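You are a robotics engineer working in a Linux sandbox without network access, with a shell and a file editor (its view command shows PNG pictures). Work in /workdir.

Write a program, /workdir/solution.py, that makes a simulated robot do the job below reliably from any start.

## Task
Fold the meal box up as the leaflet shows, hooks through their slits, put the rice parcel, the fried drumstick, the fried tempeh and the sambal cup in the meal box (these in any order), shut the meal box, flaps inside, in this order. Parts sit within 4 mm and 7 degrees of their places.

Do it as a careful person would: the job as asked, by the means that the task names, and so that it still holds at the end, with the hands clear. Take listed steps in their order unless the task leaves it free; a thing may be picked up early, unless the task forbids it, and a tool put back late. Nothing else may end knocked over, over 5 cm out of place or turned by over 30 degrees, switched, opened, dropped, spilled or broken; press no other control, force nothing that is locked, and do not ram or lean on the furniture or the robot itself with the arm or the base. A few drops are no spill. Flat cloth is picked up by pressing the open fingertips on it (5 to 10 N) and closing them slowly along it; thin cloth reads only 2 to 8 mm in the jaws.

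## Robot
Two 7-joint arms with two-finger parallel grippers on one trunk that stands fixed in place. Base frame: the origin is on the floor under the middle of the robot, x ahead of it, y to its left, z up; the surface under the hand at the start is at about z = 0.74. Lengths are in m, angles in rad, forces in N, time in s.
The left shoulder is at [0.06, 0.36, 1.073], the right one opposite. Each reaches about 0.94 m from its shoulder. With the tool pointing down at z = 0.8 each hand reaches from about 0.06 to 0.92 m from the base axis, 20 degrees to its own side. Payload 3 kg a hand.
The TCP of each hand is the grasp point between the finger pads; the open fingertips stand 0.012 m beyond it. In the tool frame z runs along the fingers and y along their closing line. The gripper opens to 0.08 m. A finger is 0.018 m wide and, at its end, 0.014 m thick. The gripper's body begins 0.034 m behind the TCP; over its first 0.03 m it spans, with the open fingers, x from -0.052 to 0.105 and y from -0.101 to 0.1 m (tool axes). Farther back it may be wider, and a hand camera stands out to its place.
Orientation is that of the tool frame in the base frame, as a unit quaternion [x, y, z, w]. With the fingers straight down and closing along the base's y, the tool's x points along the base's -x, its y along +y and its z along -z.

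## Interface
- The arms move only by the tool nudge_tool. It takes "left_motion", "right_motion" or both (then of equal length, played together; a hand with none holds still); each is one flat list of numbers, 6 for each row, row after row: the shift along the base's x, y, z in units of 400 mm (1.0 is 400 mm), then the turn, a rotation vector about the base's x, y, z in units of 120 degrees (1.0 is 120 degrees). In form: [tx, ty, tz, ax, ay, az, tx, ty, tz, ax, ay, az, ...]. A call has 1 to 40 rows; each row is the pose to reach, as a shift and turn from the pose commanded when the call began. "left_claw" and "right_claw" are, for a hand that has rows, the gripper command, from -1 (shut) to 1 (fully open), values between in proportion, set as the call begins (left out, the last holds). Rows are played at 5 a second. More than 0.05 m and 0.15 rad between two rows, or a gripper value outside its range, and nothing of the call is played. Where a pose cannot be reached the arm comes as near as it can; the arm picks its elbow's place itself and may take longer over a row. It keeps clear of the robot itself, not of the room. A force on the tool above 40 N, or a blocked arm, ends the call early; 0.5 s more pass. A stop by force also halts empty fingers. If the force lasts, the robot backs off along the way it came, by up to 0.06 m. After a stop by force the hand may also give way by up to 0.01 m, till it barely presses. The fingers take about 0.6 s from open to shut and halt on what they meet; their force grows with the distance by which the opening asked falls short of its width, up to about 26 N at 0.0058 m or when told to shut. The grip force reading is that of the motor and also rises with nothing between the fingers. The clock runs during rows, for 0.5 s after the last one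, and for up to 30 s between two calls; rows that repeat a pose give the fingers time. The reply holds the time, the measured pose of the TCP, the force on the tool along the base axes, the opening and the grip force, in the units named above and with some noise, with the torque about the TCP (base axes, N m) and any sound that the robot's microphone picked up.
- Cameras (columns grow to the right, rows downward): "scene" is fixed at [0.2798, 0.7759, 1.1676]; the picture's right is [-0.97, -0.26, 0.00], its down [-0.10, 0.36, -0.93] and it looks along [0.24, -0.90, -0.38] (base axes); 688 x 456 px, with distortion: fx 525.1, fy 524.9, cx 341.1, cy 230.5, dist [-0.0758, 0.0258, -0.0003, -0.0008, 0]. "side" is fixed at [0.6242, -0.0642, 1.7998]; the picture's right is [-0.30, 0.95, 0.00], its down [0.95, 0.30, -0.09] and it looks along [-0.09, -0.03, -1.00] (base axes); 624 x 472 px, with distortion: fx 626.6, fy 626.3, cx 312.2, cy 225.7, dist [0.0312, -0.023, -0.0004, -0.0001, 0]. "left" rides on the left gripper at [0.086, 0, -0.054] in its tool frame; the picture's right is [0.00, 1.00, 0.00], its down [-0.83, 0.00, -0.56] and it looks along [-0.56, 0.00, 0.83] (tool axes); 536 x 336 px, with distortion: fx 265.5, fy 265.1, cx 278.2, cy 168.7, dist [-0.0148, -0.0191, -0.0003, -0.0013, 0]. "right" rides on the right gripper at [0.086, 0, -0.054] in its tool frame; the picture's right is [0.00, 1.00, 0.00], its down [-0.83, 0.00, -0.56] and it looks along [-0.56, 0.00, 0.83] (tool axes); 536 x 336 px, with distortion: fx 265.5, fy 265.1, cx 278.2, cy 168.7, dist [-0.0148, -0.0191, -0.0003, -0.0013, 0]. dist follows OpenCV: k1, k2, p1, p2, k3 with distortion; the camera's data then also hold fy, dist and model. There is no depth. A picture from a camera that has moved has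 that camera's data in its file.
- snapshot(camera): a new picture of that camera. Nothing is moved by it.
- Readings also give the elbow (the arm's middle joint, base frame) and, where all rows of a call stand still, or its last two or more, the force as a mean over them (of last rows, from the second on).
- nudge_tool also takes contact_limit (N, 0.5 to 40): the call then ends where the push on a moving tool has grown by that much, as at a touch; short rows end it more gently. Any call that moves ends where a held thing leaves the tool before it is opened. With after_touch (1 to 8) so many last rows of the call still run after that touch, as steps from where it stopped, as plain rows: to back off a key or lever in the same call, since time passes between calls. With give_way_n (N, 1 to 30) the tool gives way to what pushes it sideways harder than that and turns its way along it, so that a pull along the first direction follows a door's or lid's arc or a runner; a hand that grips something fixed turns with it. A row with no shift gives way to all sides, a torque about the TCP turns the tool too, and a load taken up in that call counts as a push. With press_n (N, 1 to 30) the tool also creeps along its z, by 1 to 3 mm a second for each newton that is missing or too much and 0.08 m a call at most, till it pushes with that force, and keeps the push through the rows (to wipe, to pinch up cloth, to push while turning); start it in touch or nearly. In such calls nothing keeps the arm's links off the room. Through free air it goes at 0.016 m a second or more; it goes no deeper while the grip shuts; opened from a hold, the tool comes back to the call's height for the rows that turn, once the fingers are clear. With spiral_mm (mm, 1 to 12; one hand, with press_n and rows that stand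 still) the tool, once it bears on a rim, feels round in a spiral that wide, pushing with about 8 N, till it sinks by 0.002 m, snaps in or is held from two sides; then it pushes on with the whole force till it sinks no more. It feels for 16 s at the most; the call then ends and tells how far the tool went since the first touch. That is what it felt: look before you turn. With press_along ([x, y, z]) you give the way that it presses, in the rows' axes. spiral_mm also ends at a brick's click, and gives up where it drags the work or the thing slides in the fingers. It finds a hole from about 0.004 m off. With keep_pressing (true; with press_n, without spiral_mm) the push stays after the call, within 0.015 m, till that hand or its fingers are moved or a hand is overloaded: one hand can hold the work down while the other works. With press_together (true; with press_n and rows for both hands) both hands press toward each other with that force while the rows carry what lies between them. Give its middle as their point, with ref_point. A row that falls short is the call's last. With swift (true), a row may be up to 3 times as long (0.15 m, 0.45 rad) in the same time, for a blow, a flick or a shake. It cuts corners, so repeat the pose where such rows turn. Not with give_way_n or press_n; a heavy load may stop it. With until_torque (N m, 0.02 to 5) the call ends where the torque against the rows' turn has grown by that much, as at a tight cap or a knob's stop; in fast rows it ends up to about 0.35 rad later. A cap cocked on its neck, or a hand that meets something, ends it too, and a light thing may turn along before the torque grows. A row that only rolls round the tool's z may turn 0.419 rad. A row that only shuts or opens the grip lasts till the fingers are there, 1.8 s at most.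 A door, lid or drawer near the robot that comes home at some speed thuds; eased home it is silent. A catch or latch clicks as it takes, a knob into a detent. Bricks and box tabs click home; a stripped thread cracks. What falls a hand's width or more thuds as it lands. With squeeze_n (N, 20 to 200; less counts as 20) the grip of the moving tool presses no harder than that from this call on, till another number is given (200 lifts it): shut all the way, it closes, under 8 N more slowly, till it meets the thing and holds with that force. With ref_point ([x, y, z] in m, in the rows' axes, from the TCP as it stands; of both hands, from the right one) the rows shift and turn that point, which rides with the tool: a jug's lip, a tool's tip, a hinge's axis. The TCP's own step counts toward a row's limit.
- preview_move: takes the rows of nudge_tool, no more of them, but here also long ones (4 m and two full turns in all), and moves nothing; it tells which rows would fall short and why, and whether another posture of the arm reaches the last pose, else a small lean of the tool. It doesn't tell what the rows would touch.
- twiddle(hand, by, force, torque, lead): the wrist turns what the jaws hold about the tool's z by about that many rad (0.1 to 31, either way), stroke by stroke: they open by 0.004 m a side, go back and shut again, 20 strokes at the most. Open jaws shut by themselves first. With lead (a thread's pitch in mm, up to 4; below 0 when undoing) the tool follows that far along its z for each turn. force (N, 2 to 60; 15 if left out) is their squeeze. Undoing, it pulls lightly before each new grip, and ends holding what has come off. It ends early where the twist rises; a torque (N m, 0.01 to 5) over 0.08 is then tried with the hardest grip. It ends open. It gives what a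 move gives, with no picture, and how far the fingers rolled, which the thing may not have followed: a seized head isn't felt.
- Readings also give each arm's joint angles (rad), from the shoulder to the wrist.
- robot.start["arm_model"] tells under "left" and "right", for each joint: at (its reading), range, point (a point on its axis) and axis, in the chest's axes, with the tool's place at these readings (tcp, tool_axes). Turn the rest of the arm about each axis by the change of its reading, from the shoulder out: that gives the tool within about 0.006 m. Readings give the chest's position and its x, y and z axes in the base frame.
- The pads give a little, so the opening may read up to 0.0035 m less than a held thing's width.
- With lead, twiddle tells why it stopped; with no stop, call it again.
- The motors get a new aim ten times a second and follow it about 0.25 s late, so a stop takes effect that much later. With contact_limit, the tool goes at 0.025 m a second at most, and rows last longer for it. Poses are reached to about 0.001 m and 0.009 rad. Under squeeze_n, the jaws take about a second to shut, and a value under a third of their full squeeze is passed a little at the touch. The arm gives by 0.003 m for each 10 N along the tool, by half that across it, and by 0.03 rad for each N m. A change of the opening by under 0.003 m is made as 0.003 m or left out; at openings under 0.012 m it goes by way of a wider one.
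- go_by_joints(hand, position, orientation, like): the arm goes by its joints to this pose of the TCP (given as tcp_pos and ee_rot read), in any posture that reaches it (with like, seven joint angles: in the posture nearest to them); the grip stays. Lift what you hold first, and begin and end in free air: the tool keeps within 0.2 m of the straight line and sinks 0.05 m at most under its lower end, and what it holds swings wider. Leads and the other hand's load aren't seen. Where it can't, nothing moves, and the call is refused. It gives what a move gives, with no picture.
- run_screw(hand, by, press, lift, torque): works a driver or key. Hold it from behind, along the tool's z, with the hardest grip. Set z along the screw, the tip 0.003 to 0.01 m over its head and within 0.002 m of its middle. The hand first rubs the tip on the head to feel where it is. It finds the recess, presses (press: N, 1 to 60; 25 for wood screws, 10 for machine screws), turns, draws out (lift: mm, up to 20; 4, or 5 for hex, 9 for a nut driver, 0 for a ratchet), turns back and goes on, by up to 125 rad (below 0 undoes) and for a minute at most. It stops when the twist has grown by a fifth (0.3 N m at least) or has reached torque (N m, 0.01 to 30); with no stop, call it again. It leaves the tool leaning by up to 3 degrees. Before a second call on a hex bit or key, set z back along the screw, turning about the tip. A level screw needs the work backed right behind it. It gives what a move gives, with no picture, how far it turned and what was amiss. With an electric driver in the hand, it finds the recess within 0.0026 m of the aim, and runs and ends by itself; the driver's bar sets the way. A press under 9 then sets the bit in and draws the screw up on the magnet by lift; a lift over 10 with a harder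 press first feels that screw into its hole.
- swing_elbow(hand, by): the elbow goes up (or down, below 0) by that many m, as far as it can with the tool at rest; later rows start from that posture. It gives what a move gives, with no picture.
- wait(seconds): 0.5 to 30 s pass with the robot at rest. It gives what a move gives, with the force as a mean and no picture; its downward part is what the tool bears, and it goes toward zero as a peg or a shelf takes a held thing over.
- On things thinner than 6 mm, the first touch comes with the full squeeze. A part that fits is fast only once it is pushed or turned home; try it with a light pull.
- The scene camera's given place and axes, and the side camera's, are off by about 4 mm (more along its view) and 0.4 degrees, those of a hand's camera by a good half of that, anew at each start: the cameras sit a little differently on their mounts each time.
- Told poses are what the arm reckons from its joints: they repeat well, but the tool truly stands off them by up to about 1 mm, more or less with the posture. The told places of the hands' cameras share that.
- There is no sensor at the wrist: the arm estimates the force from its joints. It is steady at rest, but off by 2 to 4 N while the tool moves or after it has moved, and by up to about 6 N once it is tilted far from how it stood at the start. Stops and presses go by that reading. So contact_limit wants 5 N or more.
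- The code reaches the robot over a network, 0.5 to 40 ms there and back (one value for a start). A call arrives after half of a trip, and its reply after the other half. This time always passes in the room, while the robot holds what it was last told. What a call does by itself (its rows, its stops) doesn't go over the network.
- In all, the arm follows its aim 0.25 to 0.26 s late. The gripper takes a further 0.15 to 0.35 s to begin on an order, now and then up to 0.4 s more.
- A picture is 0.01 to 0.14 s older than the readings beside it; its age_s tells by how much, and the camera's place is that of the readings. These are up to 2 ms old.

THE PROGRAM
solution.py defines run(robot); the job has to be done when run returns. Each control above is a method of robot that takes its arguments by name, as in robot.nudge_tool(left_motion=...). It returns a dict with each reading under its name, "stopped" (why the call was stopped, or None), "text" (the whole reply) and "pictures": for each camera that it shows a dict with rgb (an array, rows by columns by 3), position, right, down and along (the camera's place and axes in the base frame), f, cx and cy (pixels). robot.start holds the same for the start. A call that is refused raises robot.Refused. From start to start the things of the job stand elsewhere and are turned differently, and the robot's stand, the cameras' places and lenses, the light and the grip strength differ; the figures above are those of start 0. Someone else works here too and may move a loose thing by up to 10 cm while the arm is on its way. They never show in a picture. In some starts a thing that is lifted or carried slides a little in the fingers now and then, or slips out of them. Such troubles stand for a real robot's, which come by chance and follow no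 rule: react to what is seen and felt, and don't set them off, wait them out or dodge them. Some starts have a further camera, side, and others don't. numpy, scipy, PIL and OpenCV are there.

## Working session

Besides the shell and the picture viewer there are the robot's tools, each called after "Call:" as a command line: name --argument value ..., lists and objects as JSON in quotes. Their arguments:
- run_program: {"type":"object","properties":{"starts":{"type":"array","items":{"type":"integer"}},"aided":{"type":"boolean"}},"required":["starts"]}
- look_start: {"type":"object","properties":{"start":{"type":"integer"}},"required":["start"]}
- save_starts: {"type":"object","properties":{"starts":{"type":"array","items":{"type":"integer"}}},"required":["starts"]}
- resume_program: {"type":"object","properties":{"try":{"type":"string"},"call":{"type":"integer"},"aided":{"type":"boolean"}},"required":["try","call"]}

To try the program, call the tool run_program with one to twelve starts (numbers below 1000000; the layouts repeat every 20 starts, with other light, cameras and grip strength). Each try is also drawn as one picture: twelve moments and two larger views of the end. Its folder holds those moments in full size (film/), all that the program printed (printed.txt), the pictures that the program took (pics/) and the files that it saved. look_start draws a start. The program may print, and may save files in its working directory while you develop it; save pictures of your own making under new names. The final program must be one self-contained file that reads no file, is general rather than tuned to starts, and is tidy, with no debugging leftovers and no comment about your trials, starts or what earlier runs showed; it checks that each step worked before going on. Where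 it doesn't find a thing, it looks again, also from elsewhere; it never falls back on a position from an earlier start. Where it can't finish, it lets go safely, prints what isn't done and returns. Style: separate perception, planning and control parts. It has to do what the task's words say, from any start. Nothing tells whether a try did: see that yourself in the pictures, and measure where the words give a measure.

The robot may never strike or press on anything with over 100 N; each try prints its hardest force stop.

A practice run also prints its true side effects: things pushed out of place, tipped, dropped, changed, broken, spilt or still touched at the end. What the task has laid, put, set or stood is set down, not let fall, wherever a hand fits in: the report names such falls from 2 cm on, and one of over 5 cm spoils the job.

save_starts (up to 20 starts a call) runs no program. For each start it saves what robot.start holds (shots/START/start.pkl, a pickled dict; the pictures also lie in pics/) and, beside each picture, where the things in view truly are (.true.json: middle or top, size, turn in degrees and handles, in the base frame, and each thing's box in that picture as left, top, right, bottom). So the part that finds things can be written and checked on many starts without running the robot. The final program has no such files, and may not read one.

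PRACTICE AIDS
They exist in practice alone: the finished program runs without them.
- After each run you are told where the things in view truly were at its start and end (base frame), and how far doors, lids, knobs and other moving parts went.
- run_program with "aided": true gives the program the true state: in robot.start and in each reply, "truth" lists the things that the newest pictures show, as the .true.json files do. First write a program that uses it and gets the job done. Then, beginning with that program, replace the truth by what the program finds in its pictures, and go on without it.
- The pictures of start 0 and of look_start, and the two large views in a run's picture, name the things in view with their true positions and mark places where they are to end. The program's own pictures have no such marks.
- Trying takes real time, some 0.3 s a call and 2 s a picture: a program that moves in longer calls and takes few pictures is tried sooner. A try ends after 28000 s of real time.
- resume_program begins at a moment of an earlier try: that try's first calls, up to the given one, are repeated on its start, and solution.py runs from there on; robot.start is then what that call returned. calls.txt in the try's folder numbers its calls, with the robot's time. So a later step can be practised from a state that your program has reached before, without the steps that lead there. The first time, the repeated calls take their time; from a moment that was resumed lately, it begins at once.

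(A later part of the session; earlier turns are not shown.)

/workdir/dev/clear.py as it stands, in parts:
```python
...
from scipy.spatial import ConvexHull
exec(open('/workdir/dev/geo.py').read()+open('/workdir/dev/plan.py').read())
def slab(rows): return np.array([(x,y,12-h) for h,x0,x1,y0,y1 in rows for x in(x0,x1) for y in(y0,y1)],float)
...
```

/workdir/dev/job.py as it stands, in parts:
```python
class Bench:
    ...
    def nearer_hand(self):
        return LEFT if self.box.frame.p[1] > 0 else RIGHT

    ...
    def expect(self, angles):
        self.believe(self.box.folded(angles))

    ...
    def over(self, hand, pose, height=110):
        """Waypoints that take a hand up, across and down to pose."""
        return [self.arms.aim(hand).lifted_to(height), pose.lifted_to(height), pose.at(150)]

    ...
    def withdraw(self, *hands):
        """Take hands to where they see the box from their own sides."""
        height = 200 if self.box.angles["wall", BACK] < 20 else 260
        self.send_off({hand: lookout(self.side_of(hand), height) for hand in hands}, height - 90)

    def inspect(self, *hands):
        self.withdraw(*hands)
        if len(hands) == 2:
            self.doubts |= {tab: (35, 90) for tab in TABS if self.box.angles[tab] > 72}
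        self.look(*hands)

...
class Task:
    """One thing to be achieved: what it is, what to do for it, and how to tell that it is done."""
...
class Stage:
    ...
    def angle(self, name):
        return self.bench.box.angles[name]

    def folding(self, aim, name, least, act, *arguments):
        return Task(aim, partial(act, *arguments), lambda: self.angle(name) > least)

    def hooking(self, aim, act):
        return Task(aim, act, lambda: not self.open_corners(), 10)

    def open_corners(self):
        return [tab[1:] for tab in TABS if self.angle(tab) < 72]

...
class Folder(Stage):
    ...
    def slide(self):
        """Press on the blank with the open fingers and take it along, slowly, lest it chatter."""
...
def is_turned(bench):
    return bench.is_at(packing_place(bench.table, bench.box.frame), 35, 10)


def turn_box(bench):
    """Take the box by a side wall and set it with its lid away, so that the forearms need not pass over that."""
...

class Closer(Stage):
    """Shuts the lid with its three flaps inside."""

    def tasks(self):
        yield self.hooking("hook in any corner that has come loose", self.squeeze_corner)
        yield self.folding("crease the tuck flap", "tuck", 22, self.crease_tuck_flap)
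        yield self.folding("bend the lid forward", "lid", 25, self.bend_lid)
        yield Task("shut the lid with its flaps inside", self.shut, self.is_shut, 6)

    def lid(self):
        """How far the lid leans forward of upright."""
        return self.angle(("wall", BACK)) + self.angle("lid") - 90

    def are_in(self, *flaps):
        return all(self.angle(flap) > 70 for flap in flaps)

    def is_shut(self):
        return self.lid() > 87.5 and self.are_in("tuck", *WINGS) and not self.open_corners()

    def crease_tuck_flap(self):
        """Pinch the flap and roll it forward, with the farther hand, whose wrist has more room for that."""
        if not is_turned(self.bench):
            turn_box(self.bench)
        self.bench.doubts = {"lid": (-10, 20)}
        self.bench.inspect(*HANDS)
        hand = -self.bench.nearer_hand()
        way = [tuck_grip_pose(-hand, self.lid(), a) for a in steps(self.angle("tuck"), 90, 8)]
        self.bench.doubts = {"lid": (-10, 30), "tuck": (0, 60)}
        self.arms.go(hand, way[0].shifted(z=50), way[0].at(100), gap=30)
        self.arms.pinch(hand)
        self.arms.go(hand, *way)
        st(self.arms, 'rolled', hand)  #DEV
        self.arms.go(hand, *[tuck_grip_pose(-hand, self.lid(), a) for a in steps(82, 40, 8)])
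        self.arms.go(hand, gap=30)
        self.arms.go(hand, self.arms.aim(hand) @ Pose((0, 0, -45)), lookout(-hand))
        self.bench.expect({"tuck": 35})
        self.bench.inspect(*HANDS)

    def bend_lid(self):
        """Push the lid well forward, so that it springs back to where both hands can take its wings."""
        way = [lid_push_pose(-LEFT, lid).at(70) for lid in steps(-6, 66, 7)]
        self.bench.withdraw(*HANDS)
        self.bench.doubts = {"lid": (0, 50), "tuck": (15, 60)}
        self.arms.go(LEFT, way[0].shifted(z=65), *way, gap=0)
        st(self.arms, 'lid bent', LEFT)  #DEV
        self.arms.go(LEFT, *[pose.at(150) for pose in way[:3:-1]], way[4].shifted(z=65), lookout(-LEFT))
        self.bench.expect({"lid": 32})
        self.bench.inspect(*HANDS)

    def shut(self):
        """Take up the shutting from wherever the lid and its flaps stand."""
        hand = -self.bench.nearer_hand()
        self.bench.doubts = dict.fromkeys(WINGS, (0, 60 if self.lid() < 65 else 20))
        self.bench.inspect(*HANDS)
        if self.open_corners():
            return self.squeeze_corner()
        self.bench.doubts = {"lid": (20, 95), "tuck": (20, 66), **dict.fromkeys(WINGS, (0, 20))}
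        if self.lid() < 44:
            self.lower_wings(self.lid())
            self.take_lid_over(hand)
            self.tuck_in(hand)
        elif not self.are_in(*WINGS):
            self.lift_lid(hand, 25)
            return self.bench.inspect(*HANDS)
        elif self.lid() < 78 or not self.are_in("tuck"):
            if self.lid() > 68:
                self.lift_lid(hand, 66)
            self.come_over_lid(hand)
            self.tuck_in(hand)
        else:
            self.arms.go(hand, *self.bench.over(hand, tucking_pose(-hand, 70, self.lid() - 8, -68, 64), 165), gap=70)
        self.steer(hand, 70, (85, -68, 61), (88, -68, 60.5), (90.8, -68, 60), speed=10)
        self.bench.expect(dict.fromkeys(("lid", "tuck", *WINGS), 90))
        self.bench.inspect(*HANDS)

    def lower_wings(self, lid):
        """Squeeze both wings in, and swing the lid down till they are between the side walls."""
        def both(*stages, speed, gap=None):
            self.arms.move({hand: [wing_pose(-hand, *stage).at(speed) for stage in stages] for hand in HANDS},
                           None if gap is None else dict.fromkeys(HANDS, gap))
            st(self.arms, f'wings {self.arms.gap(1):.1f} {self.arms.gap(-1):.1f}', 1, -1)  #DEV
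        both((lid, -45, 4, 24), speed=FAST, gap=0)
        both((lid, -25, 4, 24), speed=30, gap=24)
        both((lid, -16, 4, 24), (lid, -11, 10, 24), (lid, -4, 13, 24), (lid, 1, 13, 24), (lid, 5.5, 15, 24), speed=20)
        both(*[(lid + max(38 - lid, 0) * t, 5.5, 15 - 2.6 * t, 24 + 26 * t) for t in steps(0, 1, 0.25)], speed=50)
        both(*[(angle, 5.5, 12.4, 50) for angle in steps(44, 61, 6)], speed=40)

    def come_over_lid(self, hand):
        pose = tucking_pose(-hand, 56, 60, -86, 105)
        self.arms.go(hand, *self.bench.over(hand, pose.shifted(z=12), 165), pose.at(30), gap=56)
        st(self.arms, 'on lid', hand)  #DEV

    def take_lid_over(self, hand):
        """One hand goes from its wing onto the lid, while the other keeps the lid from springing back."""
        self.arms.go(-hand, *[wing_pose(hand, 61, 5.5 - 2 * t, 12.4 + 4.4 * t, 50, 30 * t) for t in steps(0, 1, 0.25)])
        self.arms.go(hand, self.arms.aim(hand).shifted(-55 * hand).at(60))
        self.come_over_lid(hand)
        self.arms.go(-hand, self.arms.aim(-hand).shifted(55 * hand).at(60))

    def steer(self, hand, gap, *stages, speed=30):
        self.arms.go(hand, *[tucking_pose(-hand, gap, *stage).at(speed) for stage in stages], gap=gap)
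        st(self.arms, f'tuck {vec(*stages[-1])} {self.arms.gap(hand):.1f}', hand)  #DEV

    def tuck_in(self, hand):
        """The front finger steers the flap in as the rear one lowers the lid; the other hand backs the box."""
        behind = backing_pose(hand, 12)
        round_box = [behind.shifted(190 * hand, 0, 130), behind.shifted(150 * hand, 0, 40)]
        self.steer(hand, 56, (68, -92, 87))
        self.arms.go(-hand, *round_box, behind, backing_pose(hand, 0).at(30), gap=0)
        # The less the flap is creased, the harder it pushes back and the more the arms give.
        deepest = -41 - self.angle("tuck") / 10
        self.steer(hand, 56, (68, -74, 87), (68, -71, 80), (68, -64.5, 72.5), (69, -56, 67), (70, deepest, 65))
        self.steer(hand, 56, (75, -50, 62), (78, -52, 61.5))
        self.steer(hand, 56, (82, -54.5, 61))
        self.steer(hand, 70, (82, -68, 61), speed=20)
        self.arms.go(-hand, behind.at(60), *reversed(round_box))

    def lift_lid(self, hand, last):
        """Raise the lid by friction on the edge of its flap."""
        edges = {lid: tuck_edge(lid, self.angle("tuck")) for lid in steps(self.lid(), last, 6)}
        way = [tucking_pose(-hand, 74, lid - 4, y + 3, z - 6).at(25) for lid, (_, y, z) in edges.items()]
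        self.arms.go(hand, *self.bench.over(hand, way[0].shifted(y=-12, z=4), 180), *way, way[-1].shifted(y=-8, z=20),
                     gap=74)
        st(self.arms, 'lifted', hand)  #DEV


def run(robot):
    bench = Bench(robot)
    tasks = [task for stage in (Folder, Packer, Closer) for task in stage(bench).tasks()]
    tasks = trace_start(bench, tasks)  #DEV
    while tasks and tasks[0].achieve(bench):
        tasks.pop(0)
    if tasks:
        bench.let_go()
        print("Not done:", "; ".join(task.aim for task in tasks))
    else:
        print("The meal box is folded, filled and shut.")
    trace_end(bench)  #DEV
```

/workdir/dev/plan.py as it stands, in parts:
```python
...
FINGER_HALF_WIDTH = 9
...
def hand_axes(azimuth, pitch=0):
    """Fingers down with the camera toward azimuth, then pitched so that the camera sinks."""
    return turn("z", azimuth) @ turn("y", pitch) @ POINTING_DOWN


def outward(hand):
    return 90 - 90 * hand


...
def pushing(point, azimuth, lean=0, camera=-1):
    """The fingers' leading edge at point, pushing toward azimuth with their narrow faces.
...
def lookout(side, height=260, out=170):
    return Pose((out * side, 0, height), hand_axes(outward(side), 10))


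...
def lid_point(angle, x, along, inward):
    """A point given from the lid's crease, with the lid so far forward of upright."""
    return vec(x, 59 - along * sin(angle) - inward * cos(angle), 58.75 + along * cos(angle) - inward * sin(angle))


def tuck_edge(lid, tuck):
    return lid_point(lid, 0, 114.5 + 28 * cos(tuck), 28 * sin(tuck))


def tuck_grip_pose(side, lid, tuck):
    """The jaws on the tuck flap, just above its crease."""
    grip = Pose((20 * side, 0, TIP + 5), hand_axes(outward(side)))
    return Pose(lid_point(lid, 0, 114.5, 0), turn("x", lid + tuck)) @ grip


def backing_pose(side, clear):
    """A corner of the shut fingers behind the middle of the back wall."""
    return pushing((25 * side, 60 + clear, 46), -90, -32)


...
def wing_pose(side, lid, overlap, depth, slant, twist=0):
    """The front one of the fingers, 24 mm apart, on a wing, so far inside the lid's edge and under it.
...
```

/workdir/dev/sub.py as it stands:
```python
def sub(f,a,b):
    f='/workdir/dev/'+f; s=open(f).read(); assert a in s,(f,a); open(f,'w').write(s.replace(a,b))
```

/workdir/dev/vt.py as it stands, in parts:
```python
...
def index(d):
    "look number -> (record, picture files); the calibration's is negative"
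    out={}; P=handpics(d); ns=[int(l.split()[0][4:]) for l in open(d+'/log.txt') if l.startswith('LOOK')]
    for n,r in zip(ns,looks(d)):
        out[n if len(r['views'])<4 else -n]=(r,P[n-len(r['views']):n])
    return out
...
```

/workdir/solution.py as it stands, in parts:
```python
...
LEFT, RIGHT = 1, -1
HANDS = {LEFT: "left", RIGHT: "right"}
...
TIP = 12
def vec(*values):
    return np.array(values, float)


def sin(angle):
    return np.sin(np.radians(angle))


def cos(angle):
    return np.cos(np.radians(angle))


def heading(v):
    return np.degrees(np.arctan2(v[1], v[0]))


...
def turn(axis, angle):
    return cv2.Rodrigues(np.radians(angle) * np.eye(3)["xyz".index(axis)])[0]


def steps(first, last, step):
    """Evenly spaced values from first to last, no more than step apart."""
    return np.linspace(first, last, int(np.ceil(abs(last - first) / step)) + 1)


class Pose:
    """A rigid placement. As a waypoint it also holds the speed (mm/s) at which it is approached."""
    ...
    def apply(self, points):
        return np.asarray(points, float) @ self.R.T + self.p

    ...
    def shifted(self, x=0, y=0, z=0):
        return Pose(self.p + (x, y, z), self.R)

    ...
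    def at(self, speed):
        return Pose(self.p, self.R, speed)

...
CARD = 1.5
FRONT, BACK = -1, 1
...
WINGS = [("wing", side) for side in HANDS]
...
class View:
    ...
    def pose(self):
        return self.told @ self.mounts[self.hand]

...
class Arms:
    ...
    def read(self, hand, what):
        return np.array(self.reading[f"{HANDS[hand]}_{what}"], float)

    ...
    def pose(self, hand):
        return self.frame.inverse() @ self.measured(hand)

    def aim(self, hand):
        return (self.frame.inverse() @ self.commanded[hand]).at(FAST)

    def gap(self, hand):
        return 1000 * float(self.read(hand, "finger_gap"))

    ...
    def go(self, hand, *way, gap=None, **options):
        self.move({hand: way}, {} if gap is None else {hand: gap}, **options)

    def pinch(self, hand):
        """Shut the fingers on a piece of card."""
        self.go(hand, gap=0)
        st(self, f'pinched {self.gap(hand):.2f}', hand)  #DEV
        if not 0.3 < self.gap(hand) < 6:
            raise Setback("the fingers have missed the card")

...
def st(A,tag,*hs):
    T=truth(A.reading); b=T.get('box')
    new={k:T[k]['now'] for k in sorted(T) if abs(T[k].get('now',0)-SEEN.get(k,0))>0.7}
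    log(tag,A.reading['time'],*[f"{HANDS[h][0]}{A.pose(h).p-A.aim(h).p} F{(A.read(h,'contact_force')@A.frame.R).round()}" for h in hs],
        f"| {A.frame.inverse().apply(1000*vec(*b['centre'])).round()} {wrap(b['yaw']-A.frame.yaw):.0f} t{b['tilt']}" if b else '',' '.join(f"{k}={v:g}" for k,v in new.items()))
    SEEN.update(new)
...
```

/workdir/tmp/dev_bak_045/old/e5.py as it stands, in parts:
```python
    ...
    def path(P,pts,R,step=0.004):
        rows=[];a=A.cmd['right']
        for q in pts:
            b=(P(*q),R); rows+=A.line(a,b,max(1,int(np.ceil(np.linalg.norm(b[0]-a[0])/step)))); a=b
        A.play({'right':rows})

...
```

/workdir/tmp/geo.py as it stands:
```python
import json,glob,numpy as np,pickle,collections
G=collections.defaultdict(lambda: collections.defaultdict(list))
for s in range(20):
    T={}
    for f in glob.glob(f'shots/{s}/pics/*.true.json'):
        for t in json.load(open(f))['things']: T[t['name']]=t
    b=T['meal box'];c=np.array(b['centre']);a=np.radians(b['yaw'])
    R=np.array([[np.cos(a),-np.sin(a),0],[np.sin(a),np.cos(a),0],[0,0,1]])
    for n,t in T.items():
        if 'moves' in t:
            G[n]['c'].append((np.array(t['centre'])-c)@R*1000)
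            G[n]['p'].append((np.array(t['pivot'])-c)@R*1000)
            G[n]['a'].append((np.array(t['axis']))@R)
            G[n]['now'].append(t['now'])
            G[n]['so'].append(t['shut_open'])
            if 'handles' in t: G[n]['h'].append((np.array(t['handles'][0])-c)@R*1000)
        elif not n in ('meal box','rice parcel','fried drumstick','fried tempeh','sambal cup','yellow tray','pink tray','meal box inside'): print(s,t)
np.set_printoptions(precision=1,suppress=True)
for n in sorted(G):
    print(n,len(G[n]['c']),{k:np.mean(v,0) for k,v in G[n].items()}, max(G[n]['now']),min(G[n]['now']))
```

```bash
cd /workdir
cp -r dev dev_057; cat dev/geo.py | sed -n 1,166p; cat dev/ksim.py | sed -n 1,81p; cat dev/sub.py; grep -h "^LOOK.* [LR]W=" runs/057*/log.txt | sed 's/.* \([LR]W=[0-9/]*\).*/\1/' | tr '\n' ' '
```

```text
import re
from contextlib import suppress
from functools import cached_property, partial

import cv2
import numpy as np
from scipy import ndimage
from scipy.spatial.transform import Rotation

# ======================================================================================
# Geometry. Lengths are in mm and angles in degrees throughout.
# ======================================================================================

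LEFT, RIGHT = 1, -1
HANDS = {LEFT: "left", RIGHT: "right"}
FAST = 220
TABLE = 740
TRAY_FLOOR = 4
TIP = 12


def vec(*values):
    return np.array(values, float)


def sin(angle):
    return np.sin(np.radians(angle))


def cos(angle):
    return np.cos(np.radians(angle))


def heading(v):
    return np.degrees(np.arctan2(v[1], v[0]))


def wrap(angle, period=360):
    return (angle + period / 2) % period - period / 2


def turn(axis, angle):
    return cv2.Rodrigues(np.radians(angle) * np.eye(3)["xyz".index(axis)])[0]


def steps(first, last, step):
    """Evenly spaced values from first to last, no more than step apart."""
    return np.linspace(first, last, int(np.ceil(abs(last - first) / step)) + 1)


class Pose:
    """A rigid placement. As a waypoint it also holds the speed (mm/s) at which it is approached."""

    def __init__(self, p=(0, 0, 0), R=np.eye(3), speed=FAST):
        self.p, self.R, self.speed = np.array(p, float), R, speed

    def __matmul__(self, other):
        return Pose(self.apply(other.p), self.R @ other.R, other.speed)

    def apply(self, points):
        return np.asarray(points, float) @ self.R.T + self.p

    def inverse(self):
        return Pose(-self.p @ self.R, self.R.T)

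    def shifted(self, x=0, y=0, z=0):
        return Pose(self.p + (x, y, z), self.R)

    def lifted_to(self, z):
        return self.shifted(z=max(0, z - self.p[2]))

    def at(self, speed):
        return Pose(self.p, self.R, speed)

    @property
    def yaw(self):
        return heading(self.R[:, 0])


def flat_pose(x, y, z, yaw):
    return Pose((x, y, z), turn("z", yaw))


# The box frame lies on the table under the middle of the floor, with y toward the lid and z up.
CARD = 1.5
FRONT, BACK = -1, 1
ENDS = {FRONT: "front", BACK: "back"}


class Panel:
    """A piece of the blank. Its crease frame has x across the panel, y along the crease and z inside."""

    def __init__(self, parent, hinge, outward, outline, slits=()):
        self.parent = parent
        self.crease = flat_pose(*hinge, CARD / 2, outward)
        self.outline = np.array(outline, float)
        self.slits = [np.array(slit, float) for slit in slits]
        self.length = np.max((self.outline - hinge) @ self.crease.R[:2, 0])

    def fold(self, angle):
        """The motion that takes the panel from flat to folded, with its parent lying flat."""
        return self.crease @ Pose(R=turn("y", -angle)) @ self.crease.inverse()


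def rectangle(x0, x1, y0, y1):
    return [(x0, y0), (x1, y0), (x1, y1), (x0, y1)]


def cut_blank():
    tab = vec((90.3, 62.6), (130.3, 62.6), (130.3, 93), (120.5, 105.6), (109.3, 112.6), (90.3, 113.6))
    hook = vec((130.3, 66.7), (135.5, 66.7), (141.5, 72), (141.5, 81), (135.5, 86.6), (130.3, 86.6))
    wing = vec((86, 119.3), (107.5, 138), (107.5, 209), (86, 226.7))
    tuck = [(82, 230.5), (79, 245), (64, 258.5), (-64, 258.5), (-79, 245), (-82, 230.5)]
    panels = {"floor": Panel(None, (0, 0), 0, rectangle(-88, 88, -58, 58))}
    for end in (FRONT, BACK):
        panels["wall", end] = Panel("floor", (0, 58 * end), 90 * end, rectangle(-90.3, 90.3, 58 * end, 116 * end))
    panels["lid"] = Panel(("wall", BACK), (0, 116), 90, rectangle(-86, 86, 116, 230.5))
    panels["tuck"] = Panel("lid", (0, 230.5), 90, tuck)
    for side in HANDS:
        outward = 90 - 90 * side
        slits = [rectangle(96.6 * side, 118.8 * side, 12.5 * end, 19.5 * end) for end in (FRONT, BACK)]
        panels["side", side] = Panel("floor", (88 * side, 0), outward,
                                     rectangle(88 * side, 146 * side, -57.5, 57.5), slits)
        panels["wing", side] = Panel("lid", (86 * side, 0), outward, wing * (side, 1))
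        for end in (FRONT, BACK):
            panels["tab", side, end] = Panel(("wall", end), (90.3 * side, 0), outward, tab * (side, end))
            panels["hook", side, end] = Panel(("tab", side, end), (130.3 * side, 0), outward, hook * (side, end))
    return panels


PANELS = cut_blank()
TABS = [("tab", side, end) for end in ENDS for side in HANDS]
WINGS = [("wing", side) for side in HANDS]


def panel_poses(angles):
    """For each panel, the motion from its place in the flat blank to its place at these fold angles."""
    poses = {"floor": Pose()}
    for name, panel in PANELS.items():
        if panel.parent:
            poses[name] = poses[panel.parent] @ panel.fold(angles.get(name, 0))
    return poses


def lump(y, z, half_sizes, squareness=2):
    """Points on a rounded body about (0, y, z)."""
    around, up = np.meshgrid(np.arange(0, 360, 15), np.arange(-75, 90, 15))
    rays = np.stack([cos(up) * cos(around), cos(up) * sin(around), sin(up)], axis=-1).reshape(-1, 3)
    return rays / np.linalg.norm(rays, squareness, axis=1, keepdims=True) * half_sizes + (0, y, z)


class Food:
    """A food as convex parts. Its frame lies under its middle, with y along it; a turn by period leaves it alike."""

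    def __init__(self, name, colour, period, *parts):
        self.name, self.colour, self.period, self.parts = name, colour, period, parts
        self.width, self.length, self.height = np.ptp(np.vstack(parts), axis=0)


# A colour is a range of hues and the least saturation.
YELLOW, PINK, RED, FRIED, WHITE = ((45, 75), 0.35), ((300, 355), 0.23), ((-9, 15), 0.35), ((12, 41), 0.35), None
RICE = Food("rice parcel", WHITE, 180, lump(0, 16, (27.5, 36.5, 14.5), 3.3))
DRUMSTICK = Food("fried drumstick", FRIED, 360, lump(-21, 15, (21, 31, 14.5)), lump(25, 9, (10.5, 26, 9), 2.5))
TEMPEH = Food("fried tempeh", FRIED, 180, lump(0, 9, (17, 25, 9), 10))
CUP = Food("sambal cup", RED, 15, vec(*[(radius * cos(a), radius * sin(a), z) for a in range(0, 360, 15)
                                        for radius, z in ((14, 0), (21.5, 24), (21.5, 26))]))
"""ksim.py [-v] [-b] layouts... : the whole flow with ideal vision and min-norm IK; reports kinematic trouble"""
import sys,os,json,numpy as np,collections
sys.path[:0]=['/workdir','/workdir/dev']; os.chdir('/workdir/tmp')
import solution as S, kin
from solution import Pose,vec,Rotation,HANDS,flat_pose,cv2,ndimage
from scipy.spatial import ConvexHull
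LAY=json.load(open('/workdir/dev/layouts.json'))
def slab(rows): return np.array([(x,y,12-h) for h,x0,x1,y0,y1 in rows for x in(x0,x1) for y in(y0,y1)],float)
BODY={k:ConvexHull(v).equations for k,v in dict(palm=slab([(45.5,-16,16,-95,95),(52,-19.5,19.5,-98,98),(60,-21,21,-101,101),(100,-29,29,-101,101),(115,-31,31,-85,85)]),
  bulge=slab([(57.5,-52.5,0,-16,16),(92,-52.5,0,-16,16)]),cam=slab([(59,84,94,-13,13),(76,70,107,-13,13),(92,78,100,-13,13)]),rod=slab([(66,78,86,-7,7),(80,10,86,-7,7),(100,10,30,-7,7)])).items()}
def fill(o):
    return np.array([(x,y,.75) for x in S.steps(o[:,0].min(),o[:,0].max(),7) for y in S.steps(o[:,1].min(),o[:,1].max(),7) if cv2.pointPolygonTest(o.astype('f4'),(x,y),True)>-.5])
PTS=[fill(p.outline) for p in S.PANELS.values()]; PN=np.concatenate([[i]*len(p) for i,p in enumerate(PTS)]); PTS=np.vstack(PTS)
class Fake:
    class Refused(Exception): pass
    def __init__(s):
        s.q={1:vec(0.197,-0.182,0.101,2.361,0.023,0.96,0.283),-1:vec(0.117,-0.415,0.131,2.52,0.061,1.033,0.206)}
        s.P={h:Pose(*kin.fk(h,s.q[h])[:2]) for h in HANDS}; s.gap={1:80,-1:80}; s.t=0; s.task=0; s.W={}; s.C={h:kin.capsules(h,s.q[h]) for h in HANDS}; s.B=None
        for p in s.P.values(): p.R=Rotation.from_matrix(p.R).as_matrix()
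    def r(s):
        o=dict(time=round(s.t,1),text='time: 0\nheard: click',stopped=None)
        for h,n in HANDS.items(): o.update({n+'_tcp_pos':s.P[h].p/1000,n+'_ee_rot':Rotation.from_matrix(s.P[h].R).as_quat(),n+'_finger_gap':s.gap[h]/1000,n+'_joint angles':s.q[h].round(3).tolist(),n+'_elbow':[0,0,0],n+'_contact_force':[0,0,0],n+'_grasp_force':0})
        return o
    def note(s,k,v,info=''):
        if v<s.W.get((s.task,k),(9e9,))[0]: s.W[s.task,k]=v,f'{info} t{s.t:.0f}'
    def wait(s,seconds): s.t+=seconds; return s.r()
    def go_by_joints(s,hand,like,position,orientation):
        h=1 if hand=='left' else -1; s.P[h]=Pose(1000*vec(*position),Rotation.from_quat(orientation).as_matrix()); q=kin.ik(h,s.P[h],like); s.q[h]=s.q[h] if q is None else q; s.C[h]=kin.capsules(h,s.q[h]); s.t+=2; return s.r()
    def nudge_tool(s,**a):
        rows={h:np.reshape(a[n+'_motion'],(-1,6)) for h,n in HANDS.items() if n+'_motion' in a}; P0=dict(s.P)
        for h in rows: s.gap[h]=40*(a.get(HANDS[h]+'_claw',s.gap[h]/40-1)+1)
        for i in range(len(next(iter(rows.values())))):
            s.t+=.2
            for h,r in rows.items():
                n=HANDS[h][0]; was=s.P[h]; P=s.P[h]=Pose(P0[h].p+400*r[i,:3],Rotation.from_rotvec(r[i,3:]*np.radians(120)).as_matrix()@P0[h].R)
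                q=kin.ik(h,P,s.q[h])
                if q is None: s.note(n+'reach',-1,P.p.round()); continue
                d=np.abs(q-s.q[h]); s.note(n+'jump',.65-d.max(),f'q{d.argmax()+1}'); s.q[h]=q
                m=np.minimum(q-kin.LIM[:,0],kin.LIM[:,1]-q); s.note(n+'lim',m.min()-.12,f'q{m.argmin()+1}={q[m.argmin()]:.2f}')
                s.C[h]=kin.capsules(h,q); el=(s.C[h][0][0]+s.C[h][0][1])/2; s.note(n+'elbow',np.hypot(*el[:2])-170,el.round())
                if '-b' in sys.argv and s.B and P.p[2]<740+230:
                    W=s.B.box.place(PN,PTS); L=P.inverse().apply(W); at=s.B.box.frame.inverse().apply(P.p).round()
                    D={k:(L@E[:,:3].T+E[:,3]).max(1) for k,E in BODY.items()}
                    if np.linalg.norm(P.p-was.p)>22: D['fing']=np.max([np.abs(L[:,0])-10,np.abs(np.abs(L[:,1])-s.gap[h]/2-10)-10,np.abs(L[:,2]+11)-23],0)-3
                    for k in(2,3,4):
                        p0,p1,rr=s.C[h][k]; t=np.clip((W-p0)@(p1-p0)/np.sum((p1-p0)**2),0,1); D[f'link{k+3}']=np.linalg.norm(W-p0-t[:,None]*(p1-p0),axis=1)-rr
                    for k,d in D.items(): s.note(n+k,d.min()-.5,f'{S.TN.get(list(S.PANELS)[PN[d.argmin()]])}{at}')
            d=kin.between(s.C[1],s.C[-1]); s.note('arms',d[0]-(8 if d[1]==d[2]>=5 else 25),d)
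        s.t+=.5; return s.r()
def simulate(k,shift=(0,0,0)):
    L=LAY[str(k)]; f=Fake(); xy=lambda n:1000*vec(*L[n]['centre'][:2]); S.ALL.clear()
    T=Table0.__new__(Table0); T.edge=int(50*round((L['edge']-345)/50)+340); taken=np.zeros((400,800),np.uint8); taken[S.MAP_X>T.edge+315]=1
    for a,b,w in((S.RICE,S.CUP,65),(S.DRUMSTICK,S.TEMPEH,70)):
        c=flat_pose(*(.6*xy(a.name)+.4*xy(b.name)),0,S.heading(xy(b.name)-xy(a.name))).apply([(*p,0) for p in S.rectangle(-100,100,-w,w)])
        cv2.fillConvexPoly(taken,((c[:,1::-1]-(-800,200))/2).astype(np.int32),1)
    T.room=2*(ndimage.distance_transform_edt(1-taken)-ndimage.distance_transform_edt(taken)); S.Table=lambda v:T
    first=[flat_pose(*xy('meal box'),740,L['meal box']['yaw'])]
    S.locate_box=lambda v,b,*a,**k:S.Box(first.pop(),b.angles) if first else b
    S.folding_place=lambda t:(lambda p:flat_pose(*(p.p+(*shift[:2],0)),p.yaw+shift[2]))(fp0(t))
    class Finder:
        def __init__(s,view,food): s.food=food
        def find(s,allowed): t=L[s.food.name]; return {flat_pose(*xy(s.food.name),744,t['yaw']+90*(s.food is S.TEMPEH)+180*(s.food is S.DRUMSTICK)):1} if allowed.sum()>9000 else {}
    S.FoodFinder=Finder; where={}
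    def tt(task,B,attempt): f.task=S.ALL.index(task); f.B=B; where[f.task]=B.box.frame.p[:2].round(),attempt+1
    S.trace_task=tt; S.run(f)
    print(f'L{k} e{T.edge} at {where.get(2,[0])[0]} slides {where.get(1,(0,0))[1]} t{f.t:.0f}')
    for t in sorted({t for t,_ in f.W}):
        bad=[f'{k} {v:.2f} {i}' for (tk,k),(v,i) in f.W.items() if tk==t and v<0]
        if bad and (not ONLY or t in ONLY): print('   ',t,'; '.join(bad))
    return f
Table0,fp0=S.Table,S.folding_place; ONLY=[int(x) for a in sys.argv if a[:2]=='T=' for x in a[2:].split(',')]
for n in('trace_look','trace_view','trace_stock','trace_end','st','log','ferr'): setattr(S,n,lambda *a:None)
S.print=lambda *a,**k: None if k or 'is folded' in a[0] else print(*a)
S.Bench.view=lambda s,h:collections.namedtuple('V','hand')(h); S.fit_box=lambda v,b,*a,**k:b; S.agreement=lambda v,b:1
ce=S.Folder.catch_edge; S.Folder.catch_edge=lambda s,h,c:(s.arms.go(h,c.edge(c.length+4,3).at(100),c.edge(c.length-2,1).at(8)),c.length)[1]
S.Folder.loosen_wall=lambda s,h,c:(s.feel_card(h,c),s.prise(h,c,42),s.arms.go(h,c.edge(64,36).at(100)))
S.Packer.holds=lambda *a:True; S.Arms.pinch=lambda s,h:s.go(h,gap=0)
if __name__=='__main__':
    sh=[eval(a[2:]) for a in sys.argv if a[:2]=='S='] or [(0,0,0)]
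    for k in [int(a) for a in sys.argv[1:] if a.isdigit()] or range(20):
        for s_ in sh: simulate(k,s_)
def sub(f,a,b):
    f='/workdir/dev/'+f; s=open(f).read(); assert a in s,(f,a); open(f,'w').write(s.replace(a,b))
RW=89/91 LW=89/92 RW=89/92 LW=90/92 RW=90/91 LW=89/91 RW=89/91 LW=89/92 RW=89/91 LW=89/92 RW=91/93 LW=89/92 RW=90/91 LW=88/91 RW=89/91 LW=89/91 RW=89/91 LW=90/92 RW=89/91 LW=90/91 RW=89/91 LW=90/92 RW=89/92 LW=89/92 
```

```bash
cd /workdir && grep -h "^END" runs/057*/log.txt | tr ' ' '\n' | grep -E '^(RW|LW|BW|FW)=' | tr '\n' ' '; cat > tmp/e1.py <<'E'
exec(open('/workdir/dev/sub.py').read())
s=open('/workdir/dev/plan.py').read()
s=s[:s.index('def backing_pose')]+'''def wing_pose(side, overlap, depth):
    """The front one of the fingers, 16 mm apart, so far inside the edge of the upright lid and ahead of it."""
    axes = hand_axes(outward(side), 40)
    return Pose(lid_point(0, (86.5 - overlap) * side, 80, depth) + axes @ (FINGER_HALF_WIDTH, -8 * side, -TIP), axes)


def lid_push_pose(side, lid):
    """The shut fingers on the outside of the lid."""
    return Pose(lid_point(lid, 0, 106, -CARD / 2) + (0, 14, TIP), hand_axes(outward(side)))


def backing_pose(side, clear):
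    """The open fingers behind the back wall."""
    return pushing((25 * side, 58 + clear, 46), -90, -32)


def tucking_pose(side, gap, lid, y, z, height=0):
    """The fingers so far apart: the front one's pad at (y, z), so high above its tip, and the rear one on the lid."""
    under_lid = (vec(0, y, z) - lid_point(lid, 0, 0, -CARD / 2)) @ (0, -cos(lid), -sin(lid))
    roll = turn("x", lid - 90 + np.degrees(np.arcsin(under_lid / np.hypot(gap, height))) + heading((gap, height)))
    return Pose((26 * side, y, z), roll) @ pushing((0, gap / 2, -height), outward(side), 8, 1)


def plan_tuck(tuck):
    """Stages for tucking_pose that fold the flap in along the arc of its edge, which would jam if it had to slide."""
    edges = [tuck_edge(62, angle) + (0, 2, 0) for angle in steps(min(tuck, 60) - 10, 106, 10)]
    return [(62, y, z, 12) for _, y, z in [edges[0] + (0, -14, 7)] + edges]
'''
open('/workdir/dev/plan.py','w').write(s)
s=open('/workdir/dev/job.py').read()
s=s[:s.index('class Closer')]+'''class Closer(Stage):
    """Shuts the lid with its three flaps inside."""

    def tasks(self):
        yield from self.preparations()
        yield Task("shut the lid with its flaps inside", self.shut, self.is_shut, 8)

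    def preparations(self):
        yield self.hooking("hook in any corner that has come loose", self.squeeze_corner)
        for hand, word in HANDS.items():
            yield self.folding(f"fold in the {word} wing", ("wing", -hand), 70, self.fold_wing, hand)
        yield self.folding("crease the tuck flap", "tuck", 22, self.crease_tuck_flap)
        yield self.folding("bend the lid forward", "lid", 25, self.bend_lid)

    def lid(self):
        """How far the lid leans forward of upright."""
        return self.angle(("wall", BACK)) + self.angle("lid") - 90

    def are_in(self, *flaps):
        return all(self.angle(flap) > 70 for flap in flaps)

    def is_shut(self):
        return self.lid() > 87.5 and self.are_in("tuck", *WINGS) and not self.open_corners()

    def take_lid(self, hand):
        """Pinch the tuck flap and hold the lid upright by it."""
        if not is_turned(self.bench) and self.lid() < 10:
            turn_box(self.bench)
        self.bench.doubts = {"lid": (-10, 20)}
        self.bench.inspect(*HANDS)
        way = [tuck_grip_pose(-hand, lid, self.angle("tuck")).at(100) for lid in steps(self.lid(), 0, 8)]
        self.arms.go(hand, way[0] @ Pose((0, 0, -50)), way[0], gap=30)
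        self.arms.pinch(hand)
        self.bench.doubts = {"lid": (-10, 30), "tuck": (-10, 60)}
        self.arms.go(hand, *way)

    def fold_wing(self, hand):
        """Pinch a wing almost flat against the lid, so that it springs back to just past square."""
        way = [wing_pose(-hand, *stage) for stage in
               ((-45, 4), (-22, 4), (-16, 4), (-11, 10), (-4, 13), (2, 13.5), (12, 13.5), (17, 10))]
        self.take_lid(-hand)
        self.bench.doubts[("wing", -hand)] = 20, 100
        self.arms.go(hand, way[0], gap=0)
        self.arms.go(hand, way[1].at(25), gap=16)
        st(self.arms, 'by wing', hand, -hand)  #DEV
        self.arms.go(hand, *[pose.at(20) for pose in way[2:-1]])
        st(self.arms, f'slot {self.arms.gap(hand):.1f}', hand, -hand)  #DEV
        self.arms.go(hand, way[-1].at(15), gap=HEM[hand])
        st(self.arms, f'hem {self.arms.gap(hand):.1f} {self.arms.read(hand, "grasp_force")}', hand, -hand)  #DEV
        self.arms.go(hand, gap=56)
        st(self.arms, 'open', hand, -hand)  #DEV
        self.arms.go(hand, way[0].at(100))
        self.arms.go(-hand, gap=30)
        self.arms.go(-hand, self.arms.aim(-hand).shifted(z=50))
        self.bench.expect({("wing", -hand): 93})
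        self.bench.inspect(*HANDS)

    def crease_tuck_flap(self):
        """Pinch the flap and roll it forward, with the farther hand, whose wrist has more room for that."""
        hand = -self.bench.nearer_hand()
        self.take_lid(hand)
        self.arms.go(hand, *[tuck_grip_pose(-hand, 0, a) for a in steps(self.angle("tuck"), 90, 8)])
        st(self.arms, 'rolled', hand)  #DEV
        self.arms.go(hand, *[tuck_grip_pose(-hand, 0, a) for a in steps(82, 40, 8)])
        self.arms.go(hand, gap=30)
        self.arms.go(hand, self.arms.aim(hand) @ Pose((0, 0, -45)), lookout(-hand))
        self.bench.expect({"tuck": 35})
        self.bench.inspect(*HANDS)

    def bend_lid(self):
        """Push the lid well forward, so that it springs back to where a hand fits in behind the box."""
        way = [lid_push_pose(-LEFT, lid).at(70) for lid in steps(-6, 66, 7)]
        self.bench.withdraw(*HANDS)
        self.bench.doubts = {"lid": (0, 50), "tuck": (15, 60)}
        self.arms.go(LEFT, way[0].shifted(z=65), *way, gap=0)
        st(self.arms, 'lid bent', LEFT)  #DEV
        self.arms.go(LEFT, *[pose.at(150) for pose in way[:3:-1]], way[4].shifted(z=65), lookout(-LEFT))
        self.bench.expect({"lid": 32})
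        self.bench.inspect(*HANDS)

    def shut(self):
        """Take up the shutting from wherever the lid and its flaps stand."""
        hand = -self.bench.nearer_hand()
        for task in self.preparations():
            if not task.is_done():
                return task.act()
        self.bench.doubts = {"lid": (20, 95), "tuck": (-20, 66)}
        if self.lid() < 78 or not self.are_in("tuck"):
            self.tuck_in(hand)
        else:
            self.arms.go(hand, *self.bench.over(hand, tucking_pose(-hand, 70, self.lid() - 8, -68, 64), 165), gap=70)
        self.steer(hand, 70, (85, -68, 61), (88, -68, 60.5), (90.3, -68, 60), speed=10)
        self.bench.expect(dict.fromkeys(("lid", "tuck"), 90))
        self.bench.inspect(*HANDS)

    def steer(self, hand, gap, *stages, speed=30):
        for stage in stages:  #DEV
            self.arms.go(hand, tucking_pose(-hand, gap, *stage).at(speed), gap=gap)  #DEV
            st(self.arms, f'tuck {vec(*stage)} {self.arms.gap(hand):.1f}', hand, -hand)  #DEV
        return  #DEV
        self.arms.go(hand, *[tucking_pose(-hand, gap, *stage).at(speed) for stage in stages], gap=gap)
        st(self.arms, f'tuck {vec(*stages[-1])} {self.arms.gap(hand):.1f}', hand)  #DEV

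    def tuck_in(self, hand):
        """The front finger steers the flap in as the rear one lowers the lid; the other hand backs the box."""
        behind, stages = backing_pose(hand, 14), plan_tuck(self.angle("tuck"))
        round_box = [behind.shifted(190 * hand, 0, 130), behind.shifted(150 * hand, 0, 40)]
        self.arms.go(-hand, *round_box, behind, backing_pose(hand, 0).at(30), gap=80)
        st(self.arms, 'backed', -hand)  #DEV
        first = tucking_pose(-hand, 56, *stages[0])
        way = [first.shifted(*lid_point(lid, 0, 98, 0) - lid_point(62, 0, 98, 0)).at(70)
               for lid in steps(min(self.lid(), 62) - 10, 62, 7)]
        self.arms.go(hand, *self.bench.over(hand, way[0], 225), *way, gap=56)
        st(self.arms, 'on lid', hand)  #DEV
        self.steer(hand, 56, *stages)
        self.steer(hand, 56, (70, -47, 65), (75, -51, 62), (78, -52.5, 61.5), (82, -54.5, 61))
        self.steer(hand, 70, (82, -68, 61), speed=20)
        self.arms.go(-hand, behind.at(60), *reversed(round_box))


'''+s[s.index('def run(robot)'):]
open('/workdir/dev/job.py','w').write(s)
E
python3 tmp/e1.py; python3 dev/mk.py 'HEM={1:4,-1:0}' && python3 - <<'E'
import sys; sys.path.insert(0,'/workdir')
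import os; os.chdir('/workdir/tmp')
from solution import *
for st_ in plan_tuck(35)+[(70, -47, 65), (75, -51, 62), (78, -52.5, 61.5), (82, -54.5, 61)]:
    P=tucking_pose(1,56,*st_); pts=P.apply([(9,28,12),(9,-28,12),(9,42,12),(9,-42,12)])
    f,r=sorted(pts[:2],key=lambda p:p[1]); o=min(pts[2:],key=lambda p:p[1])
    print(vec(*st_),'front',f[1:],'outer',o[1:],'rear along',round(np.hypot(r[1]-59,r[2]-58.75),1),'roll',round(heading((r-f)[1:]),1))
E
cat dev/K; dev/K -b T=20,21,22,23,24 | cut -c1-220
```

```text
RW=90.3 BW=88.5 LW=89.5 FW=89.6 RW=91.7 BW=22.6 LW=91.4 FW=90.4 RW=90.4 BW=88.5 LW=90.7 FW=89.4 RW=90.9 BW=0 LW=91.6 FW=0.2 RW=90.6 BW=88.9 LW=90.7 FW=88.5 RW=89.6 BW=90.1 LW=90.7 FW=90.5 RW=90.5 BW=88.6 LW=90.5 FW=89.2 RW=90.6 BW=90.2 LW=90.1 FW=89.8 RW=90.4 BW=89.2 LW=90.6 FW=89.8 RW=90.1 BW=88.6 LW=90.4 FW=88.7 RW=93 BW=-2.7 LW=91.4 FW=89.9 RW=90.3 BW=88.6 LW=89.8 FW=88.5 [ 62.  -82.1 121.   12. ] front [-82.8 109. ] outer [-96.8 109.9] rear along 97.8 roll -3.8
[ 62.  -68.1 114.   12. ] front [-68.9 102. ] outer [-82.9 103. ] rear along 82.0 roll -4.2
[ 62.  -67.9 109.6  12. ] front [-68.   97.6] outer [-82.   97.6] rear along 80.8 roll -0.2
[ 62.  -67.1 105.3  12. ] front [-66.4  93.3] outer [-80.4  92.5] rear along 79.2 roll 3.4
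[ 62.  -65.7 101.1  12. ] front [-64.3  89.2] outer [-78.2  87.6] rear along 77.0 roll 6.5
[ 62.  -63.6  97.3  12. ] front [-61.7  85.4] outer [-75.5  83.2] rear along 74.5 roll 9.2
[ 62.  -60.9  93.8  12. ] front [-58.6  82. ] outer [-72.3  79.3] rear along 71.3 roll 11.2
[ 62.  -57.7  90.7  12. ] front [-55.1  79. ] outer [-68.8  76. ] rear along 67.7 roll 12.6
[ 62.  -54.1  88.3  12. ] front [-51.4  76.6] outer [-65.   73.4] rear along 63.6 roll 13.1
[ 62.  -50.1  86.4  12. ] front [-47.5  74.7] outer [-61.1  71.5] rear along 59.1 roll 12.9
[ 62.  -45.9  85.1  12. ] front [-43.4  73.4] outer [-57.1  70.5] rear along 54.4 roll 11.9
[ 70. -47.  65.] front [-47.  65.] outer [-60.6  61.7] rear along 55.2 roll 13.8
[ 75. -51.  62.] front [-51.  62.] outer [-64.7  58.9] rear along 57.5 roll 12.8
[ 78.  -52.5  61.5] front [-52.5  61.5] outer [-66.3  59. ] rear along 57.8 roll 10.3
[ 82.  -54.5  61. ] front [-54.5  61. ] outer [-68.4  59.3] rear along 58.6 roll 6.8
#!/bin/bash
cd /workdir; (python3 dev/ksim.py "$@" 0 1 2 3 4 5 6 7 8 9 > tmp/o1 2>&1 &  python3 dev/ksim.py "$@" 10 11 12 13 14 15 16 17 18 19 > tmp/o2 2>&1; wait); cat tmp/o1 tmp/o2 | awk '/^L/{h=$0;next} {if(h)print h; h=""; print}'
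L0 e340 at [470.   0.] slides 1 t627
    23 lpalm -26.60 TF[ -0. -24. 115.] t591; lfing -8.31 TF[ -0.  37. 203.] t594
    24 arms -71.00 (-46, 5, 3) t602; lpalm -25.58 LID[-19. -34.  77.] t619; lbulge -10.43 TF[-19. -19.  92.] t612; lrod -1.55 TF[-19. -19.  92.] t612; llink7 -8.58 TF[-19. -33.  73.] t621
L1 e340 at [470. -10.] slides 1 t649
    23 lpalm -26.60 TF[ -0. -24. 115.] t613; lfing -8.31 TF[ -0.  37. 203.] t616
    24 arms -70.00 (-45, 5, 3) t624; lpalm -25.58 LID[-19. -34.  77.] t641; lbulge -10.43 TF[-19. -19.  92.] t634; lrod -1.55 TF[-19. -19.  92.] t634; llink7 -8.58 TF[-19. -33.  73.] t643
L2 e440 at [545. -15.] slides 2 t660
    23 lpalm -26.60 TF[ -0. -24. 115.] t625; lfing -8.31 TF[ -0.  37. 203.] t627
    24 arms -67.00 (-42, 5, 3) t636; lpalm -25.58 LID[-19. -34.  77.] t653; lbulge -10.43 TF[-19. -19.  92.] t646; lrod -1.55 TF[-19. -19.  92.] t646; llink7 -8.58 TF[-19. -33.  73.] t654
L3 e340 at [470.   0.] slides 1 t628
    23 lpalm -26.60 TF[ -0. -24. 115.] t592; lfing -8.31 TF[ -0.  37. 203.] t595
    24 arms -73.00 (-48, 5, 3) t603; lpalm -25.58 LID[-19. -34.  77.] t620; lbulge -10.43 TF[-19. -19.  92.] t613; lrod -1.55 TF[-19. -19.  92.] t613; llink7 -8.58 TF[-19. -33.  73.] t622
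L4 e340 at [470.   0.] slides 2 t677
    23 lpalm -26.60 TF[ -0. -24. 115.] t642; lfing -8.31 TF[ -0.  37. 203.] t644
    24 arms -69.00 (-44, 5, 3) t653; lpalm -25.58 LID[-19. -34.  77.] t670; lbulge -10.43 TF[-19. -19.  92.] t663; lrod -1.55 TF[-19. -19.  92.] t663; llink7 -8.58 TF[-19. -33.  73.] t671
L5 e440 at [555.   0.] slides 2 t658
    23 lpalm -26.60 TF[ -0. -24. 115.] t623; lfing -8.31 TF[ -0.  37. 203.] t625
    24 arms -65.00 (-40, 5, 3) t634; lpalm -25.58 LID[-19. -34.  77.] t651; lbulge -10.43 TF[-19. -19.  92.] t644; lrod -1.55 TF[-19. -19.  92.] t644; llink7 -8.58 TF[-19. -33.  73.] t652
L6 e340 at [ 460. -120.] slides 2 t677
    23 lpalm -26.60 TF[  0. -24. 115.] t642; lfing -8.31 TF[  0.  37. 203.] t644
    24 arms -79.00 (-54, 5, 3) t655; lpalm -25.58 LID[-19. -34.  77.] t671; lbulge -10.43 TF[-19. -19.  92.] t665; lrod -1.55 TF[-19. -19.  92.] t665; llink7 -8.58 TF[-19. -33.  73.] t673
L7 e340 at [470.   0.] slides 2 t662
    23 lpalm -26.60 TF[ -0. -24. 115.] t627; lfing -8.31 TF[ -0.  37. 203.] t629
    24 arms -73.00 (-48, 5, 3) t638; lpalm -25.58 LID[-19. -34.  77.] t655; lbulge -10.43 TF[-19. -19.  92.] t648; lrod -1.55 TF[-19. -19.  92.] t648; llink7 -8.58 TF[-19. -33.  73.] t656
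L8 e440 at [555.   0.] slides 1 t639
    23 lpalm -26.60 TF[ -0. -24. 115.] t603; lfing -8.31 TF[ -0.  37. 203.] t606
    24 arms -65.00 (-40, 5, 3) t614; lpalm -25.58 LID[-19. -34.  77.] t631; lbulge -10.43 TF[-19. -19.  92.] t624; lrod -1.55 TF[-19. -19.  92.] t624; llink7 -8.58 TF[-19. -33.  73.] t633
L9 e340 at [470.  -5.] slides 1 t639
    23 lpalm -26.60 TF[ -0. -24. 115.] t604; lfing -8.31 TF[ -0.  37. 203.] t606
    24 arms -70.00 (-45, 5, 3) t615; lpalm -25.58 LID[-19. -34.  77.] t631; lbulge -10.43 TF[-19. -19.  92.] t625; lrod -1.55 TF[-19. -19.  92.] t625; llink7 -8.58 TF[-19. -33.  73.] t633
L10 e440 at [555. -95.] slides 1 t625
    23 lpalm -26.60 TF[  0. -24. 115.] t591; lfing -8.31 TF[  0.  37. 203.] t594
    24 arms -72.00 (-47, 5, 3) t602; lpalm -25.58 LID[-19. -34.  77.] t619; lbulge -10.43 TF[-19. -19.  92.] t612; lrod -1.55 TF[-19. -19.  92.] t612; llink7 -8.58 TF[-19. -33.  73.] t621
L11 e340 at [ 470. -140.] slides 2 t677
    23 lpalm -26.60 TF[  0. -24. 115.] t642; lfing -8.31 TF[  0.  37. 203.] t644
    24 arms -80.00 (-55, 5, 3) t655; lpalm -25.58 LID[-19. -34.  77.] t672; lbulge -10.43 TF[-19. -19.  92.] t665; lrod -1.55 TF[-19. -19.  92.] t665; llink7 -8.58 TF[-19. -33.  73.] t673
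L12 e440 at [535.  55.] slides 1 t629
    23 lpalm -26.60 TF[ -0. -24. 115.] t591; lfing -8.31 TF[  0.  37. 203.] t594
    24 arms -15.00 (10, 3, 5) t605; rpalm -25.58 LID[ 19. -34.  77.] t621; rbulge -10.43 TF[ 19. -19.  92.] t614; rrod -1.55 TF[ 19. -19.  92.] t614; rlink7 -8.49 TF[ 19. -33.  73.] t623
L13 e390 at [ 515. -135.] slides 2 t663
    23 lpalm -26.60 TF[  0. -24. 115.] t630; lfing -8.31 TF[  0.  37. 203.] t632
    24 arms -77.00 (-52, 5, 3) t641; lpalm -25.58 LID[-19. -34.  77.] t657; lbulge -10.43 TF[-19. -19.  92.] t651; lrod -1.55 TF[-19. -19.  92.] t651; llink7 -8.58 TF[-19. -33.  73.] t659
L14 e390 at [505. -35.] slides 2 t657
    23 lpalm -26.60 TF[  0. -24. 115.] t622; lfing -8.31 TF[  0.  37. 203.] t624
    24 arms -70.00 (-45, 5, 3) t633; lpalm -25.58 LID[-19. -34.  77.] t650; lbulge -10.43 TF[-19. -19.  92.] t643; lrod -1.55 TF[-19. -19.  92.] t643; llink7 -8.58 TF[-19. -33.  73.] t651
L15 e440 at [ 510. -160.] slides 2 t661
    23 lpalm -26.60 TF[  0. -24. 115.] t627; lfing -8.31 TF[  0.  37. 203.] t629
    24 arms -79.00 (-54, 5, 3) t638; lpalm -25.58 LID[-19. -34.  77.] t655; lbulge -10.43 TF[-19. -19.  92.] t648; lrod -1.55 TF[-19. -19.  92.] t648; llink7 -8.58 TF[-19. -33.  73.] t657
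L16 e390 at [ 510. -100.] slides 1 t628
    23 lpalm -26.60 TF[  0. -24. 115.] t592; lfing -8.31 TF[  0.  37. 203.] t595
    24 arms -75.00 (-50, 5, 3) t603; lpalm -25.58 LID[-19. -34.  77.] t620; lbulge -10.43 TF[-19. -19.  92.] t613; lrod -1.55 TF[-19. -19.  92.] t613; llink7 -8.58 TF[-19. -33.  73.] t622
L17 e440 at [555.   0.] slides 1 t646
    23 lpalm -26.60 TF[ -0. -24. 115.] t611; lfing -8.31 TF[ -0.  37. 203.] t613
    24 arms -71.00 (-46, 5, 3) t622; lpalm -25.58 LID[-19. -34.  77.] t639; lbulge -10.43 TF[-19. -19.  92.] t632; lrod -1.55 TF[-19. -19.  92.] t632; llink7 -8.58 TF[-19. -33.  73.] t640
L18 e390 at [520.   0.] slides 1 t639
    23 lpalm -26.60 TF[ -0. -24. 115.] t604; lfing -8.31 TF[ -0.  37. 203.] t606
    24 arms -68.00 (-43, 5, 3) t615; lpalm -25.58 LID[-19. -34.  77.] t631; lbulge -10.43 TF[-19. -19.  92.] t625; lrod -1.55 TF[-19. -19.  92.] t625; llink7 -8.58 TF[-19. -33.  73.] t633
L19 e390 at [520. -35.] slides 2 t672
    23 lpalm -26.60 TF[  0. -24. 115.] t637; lfing -8.31 TF[  0.  37. 203.] t639
    24 arms -71.00 (-46, 5, 3) t648; lpalm -25.58 LID[-19. -34.  77.] t665; lbulge -10.43 TF[-19. -19.  92.] t658; lrod -1.55 TF[-19. -19.  92.] t658; llink7 -8.58 TF[-19. -33.  73.] t666
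```

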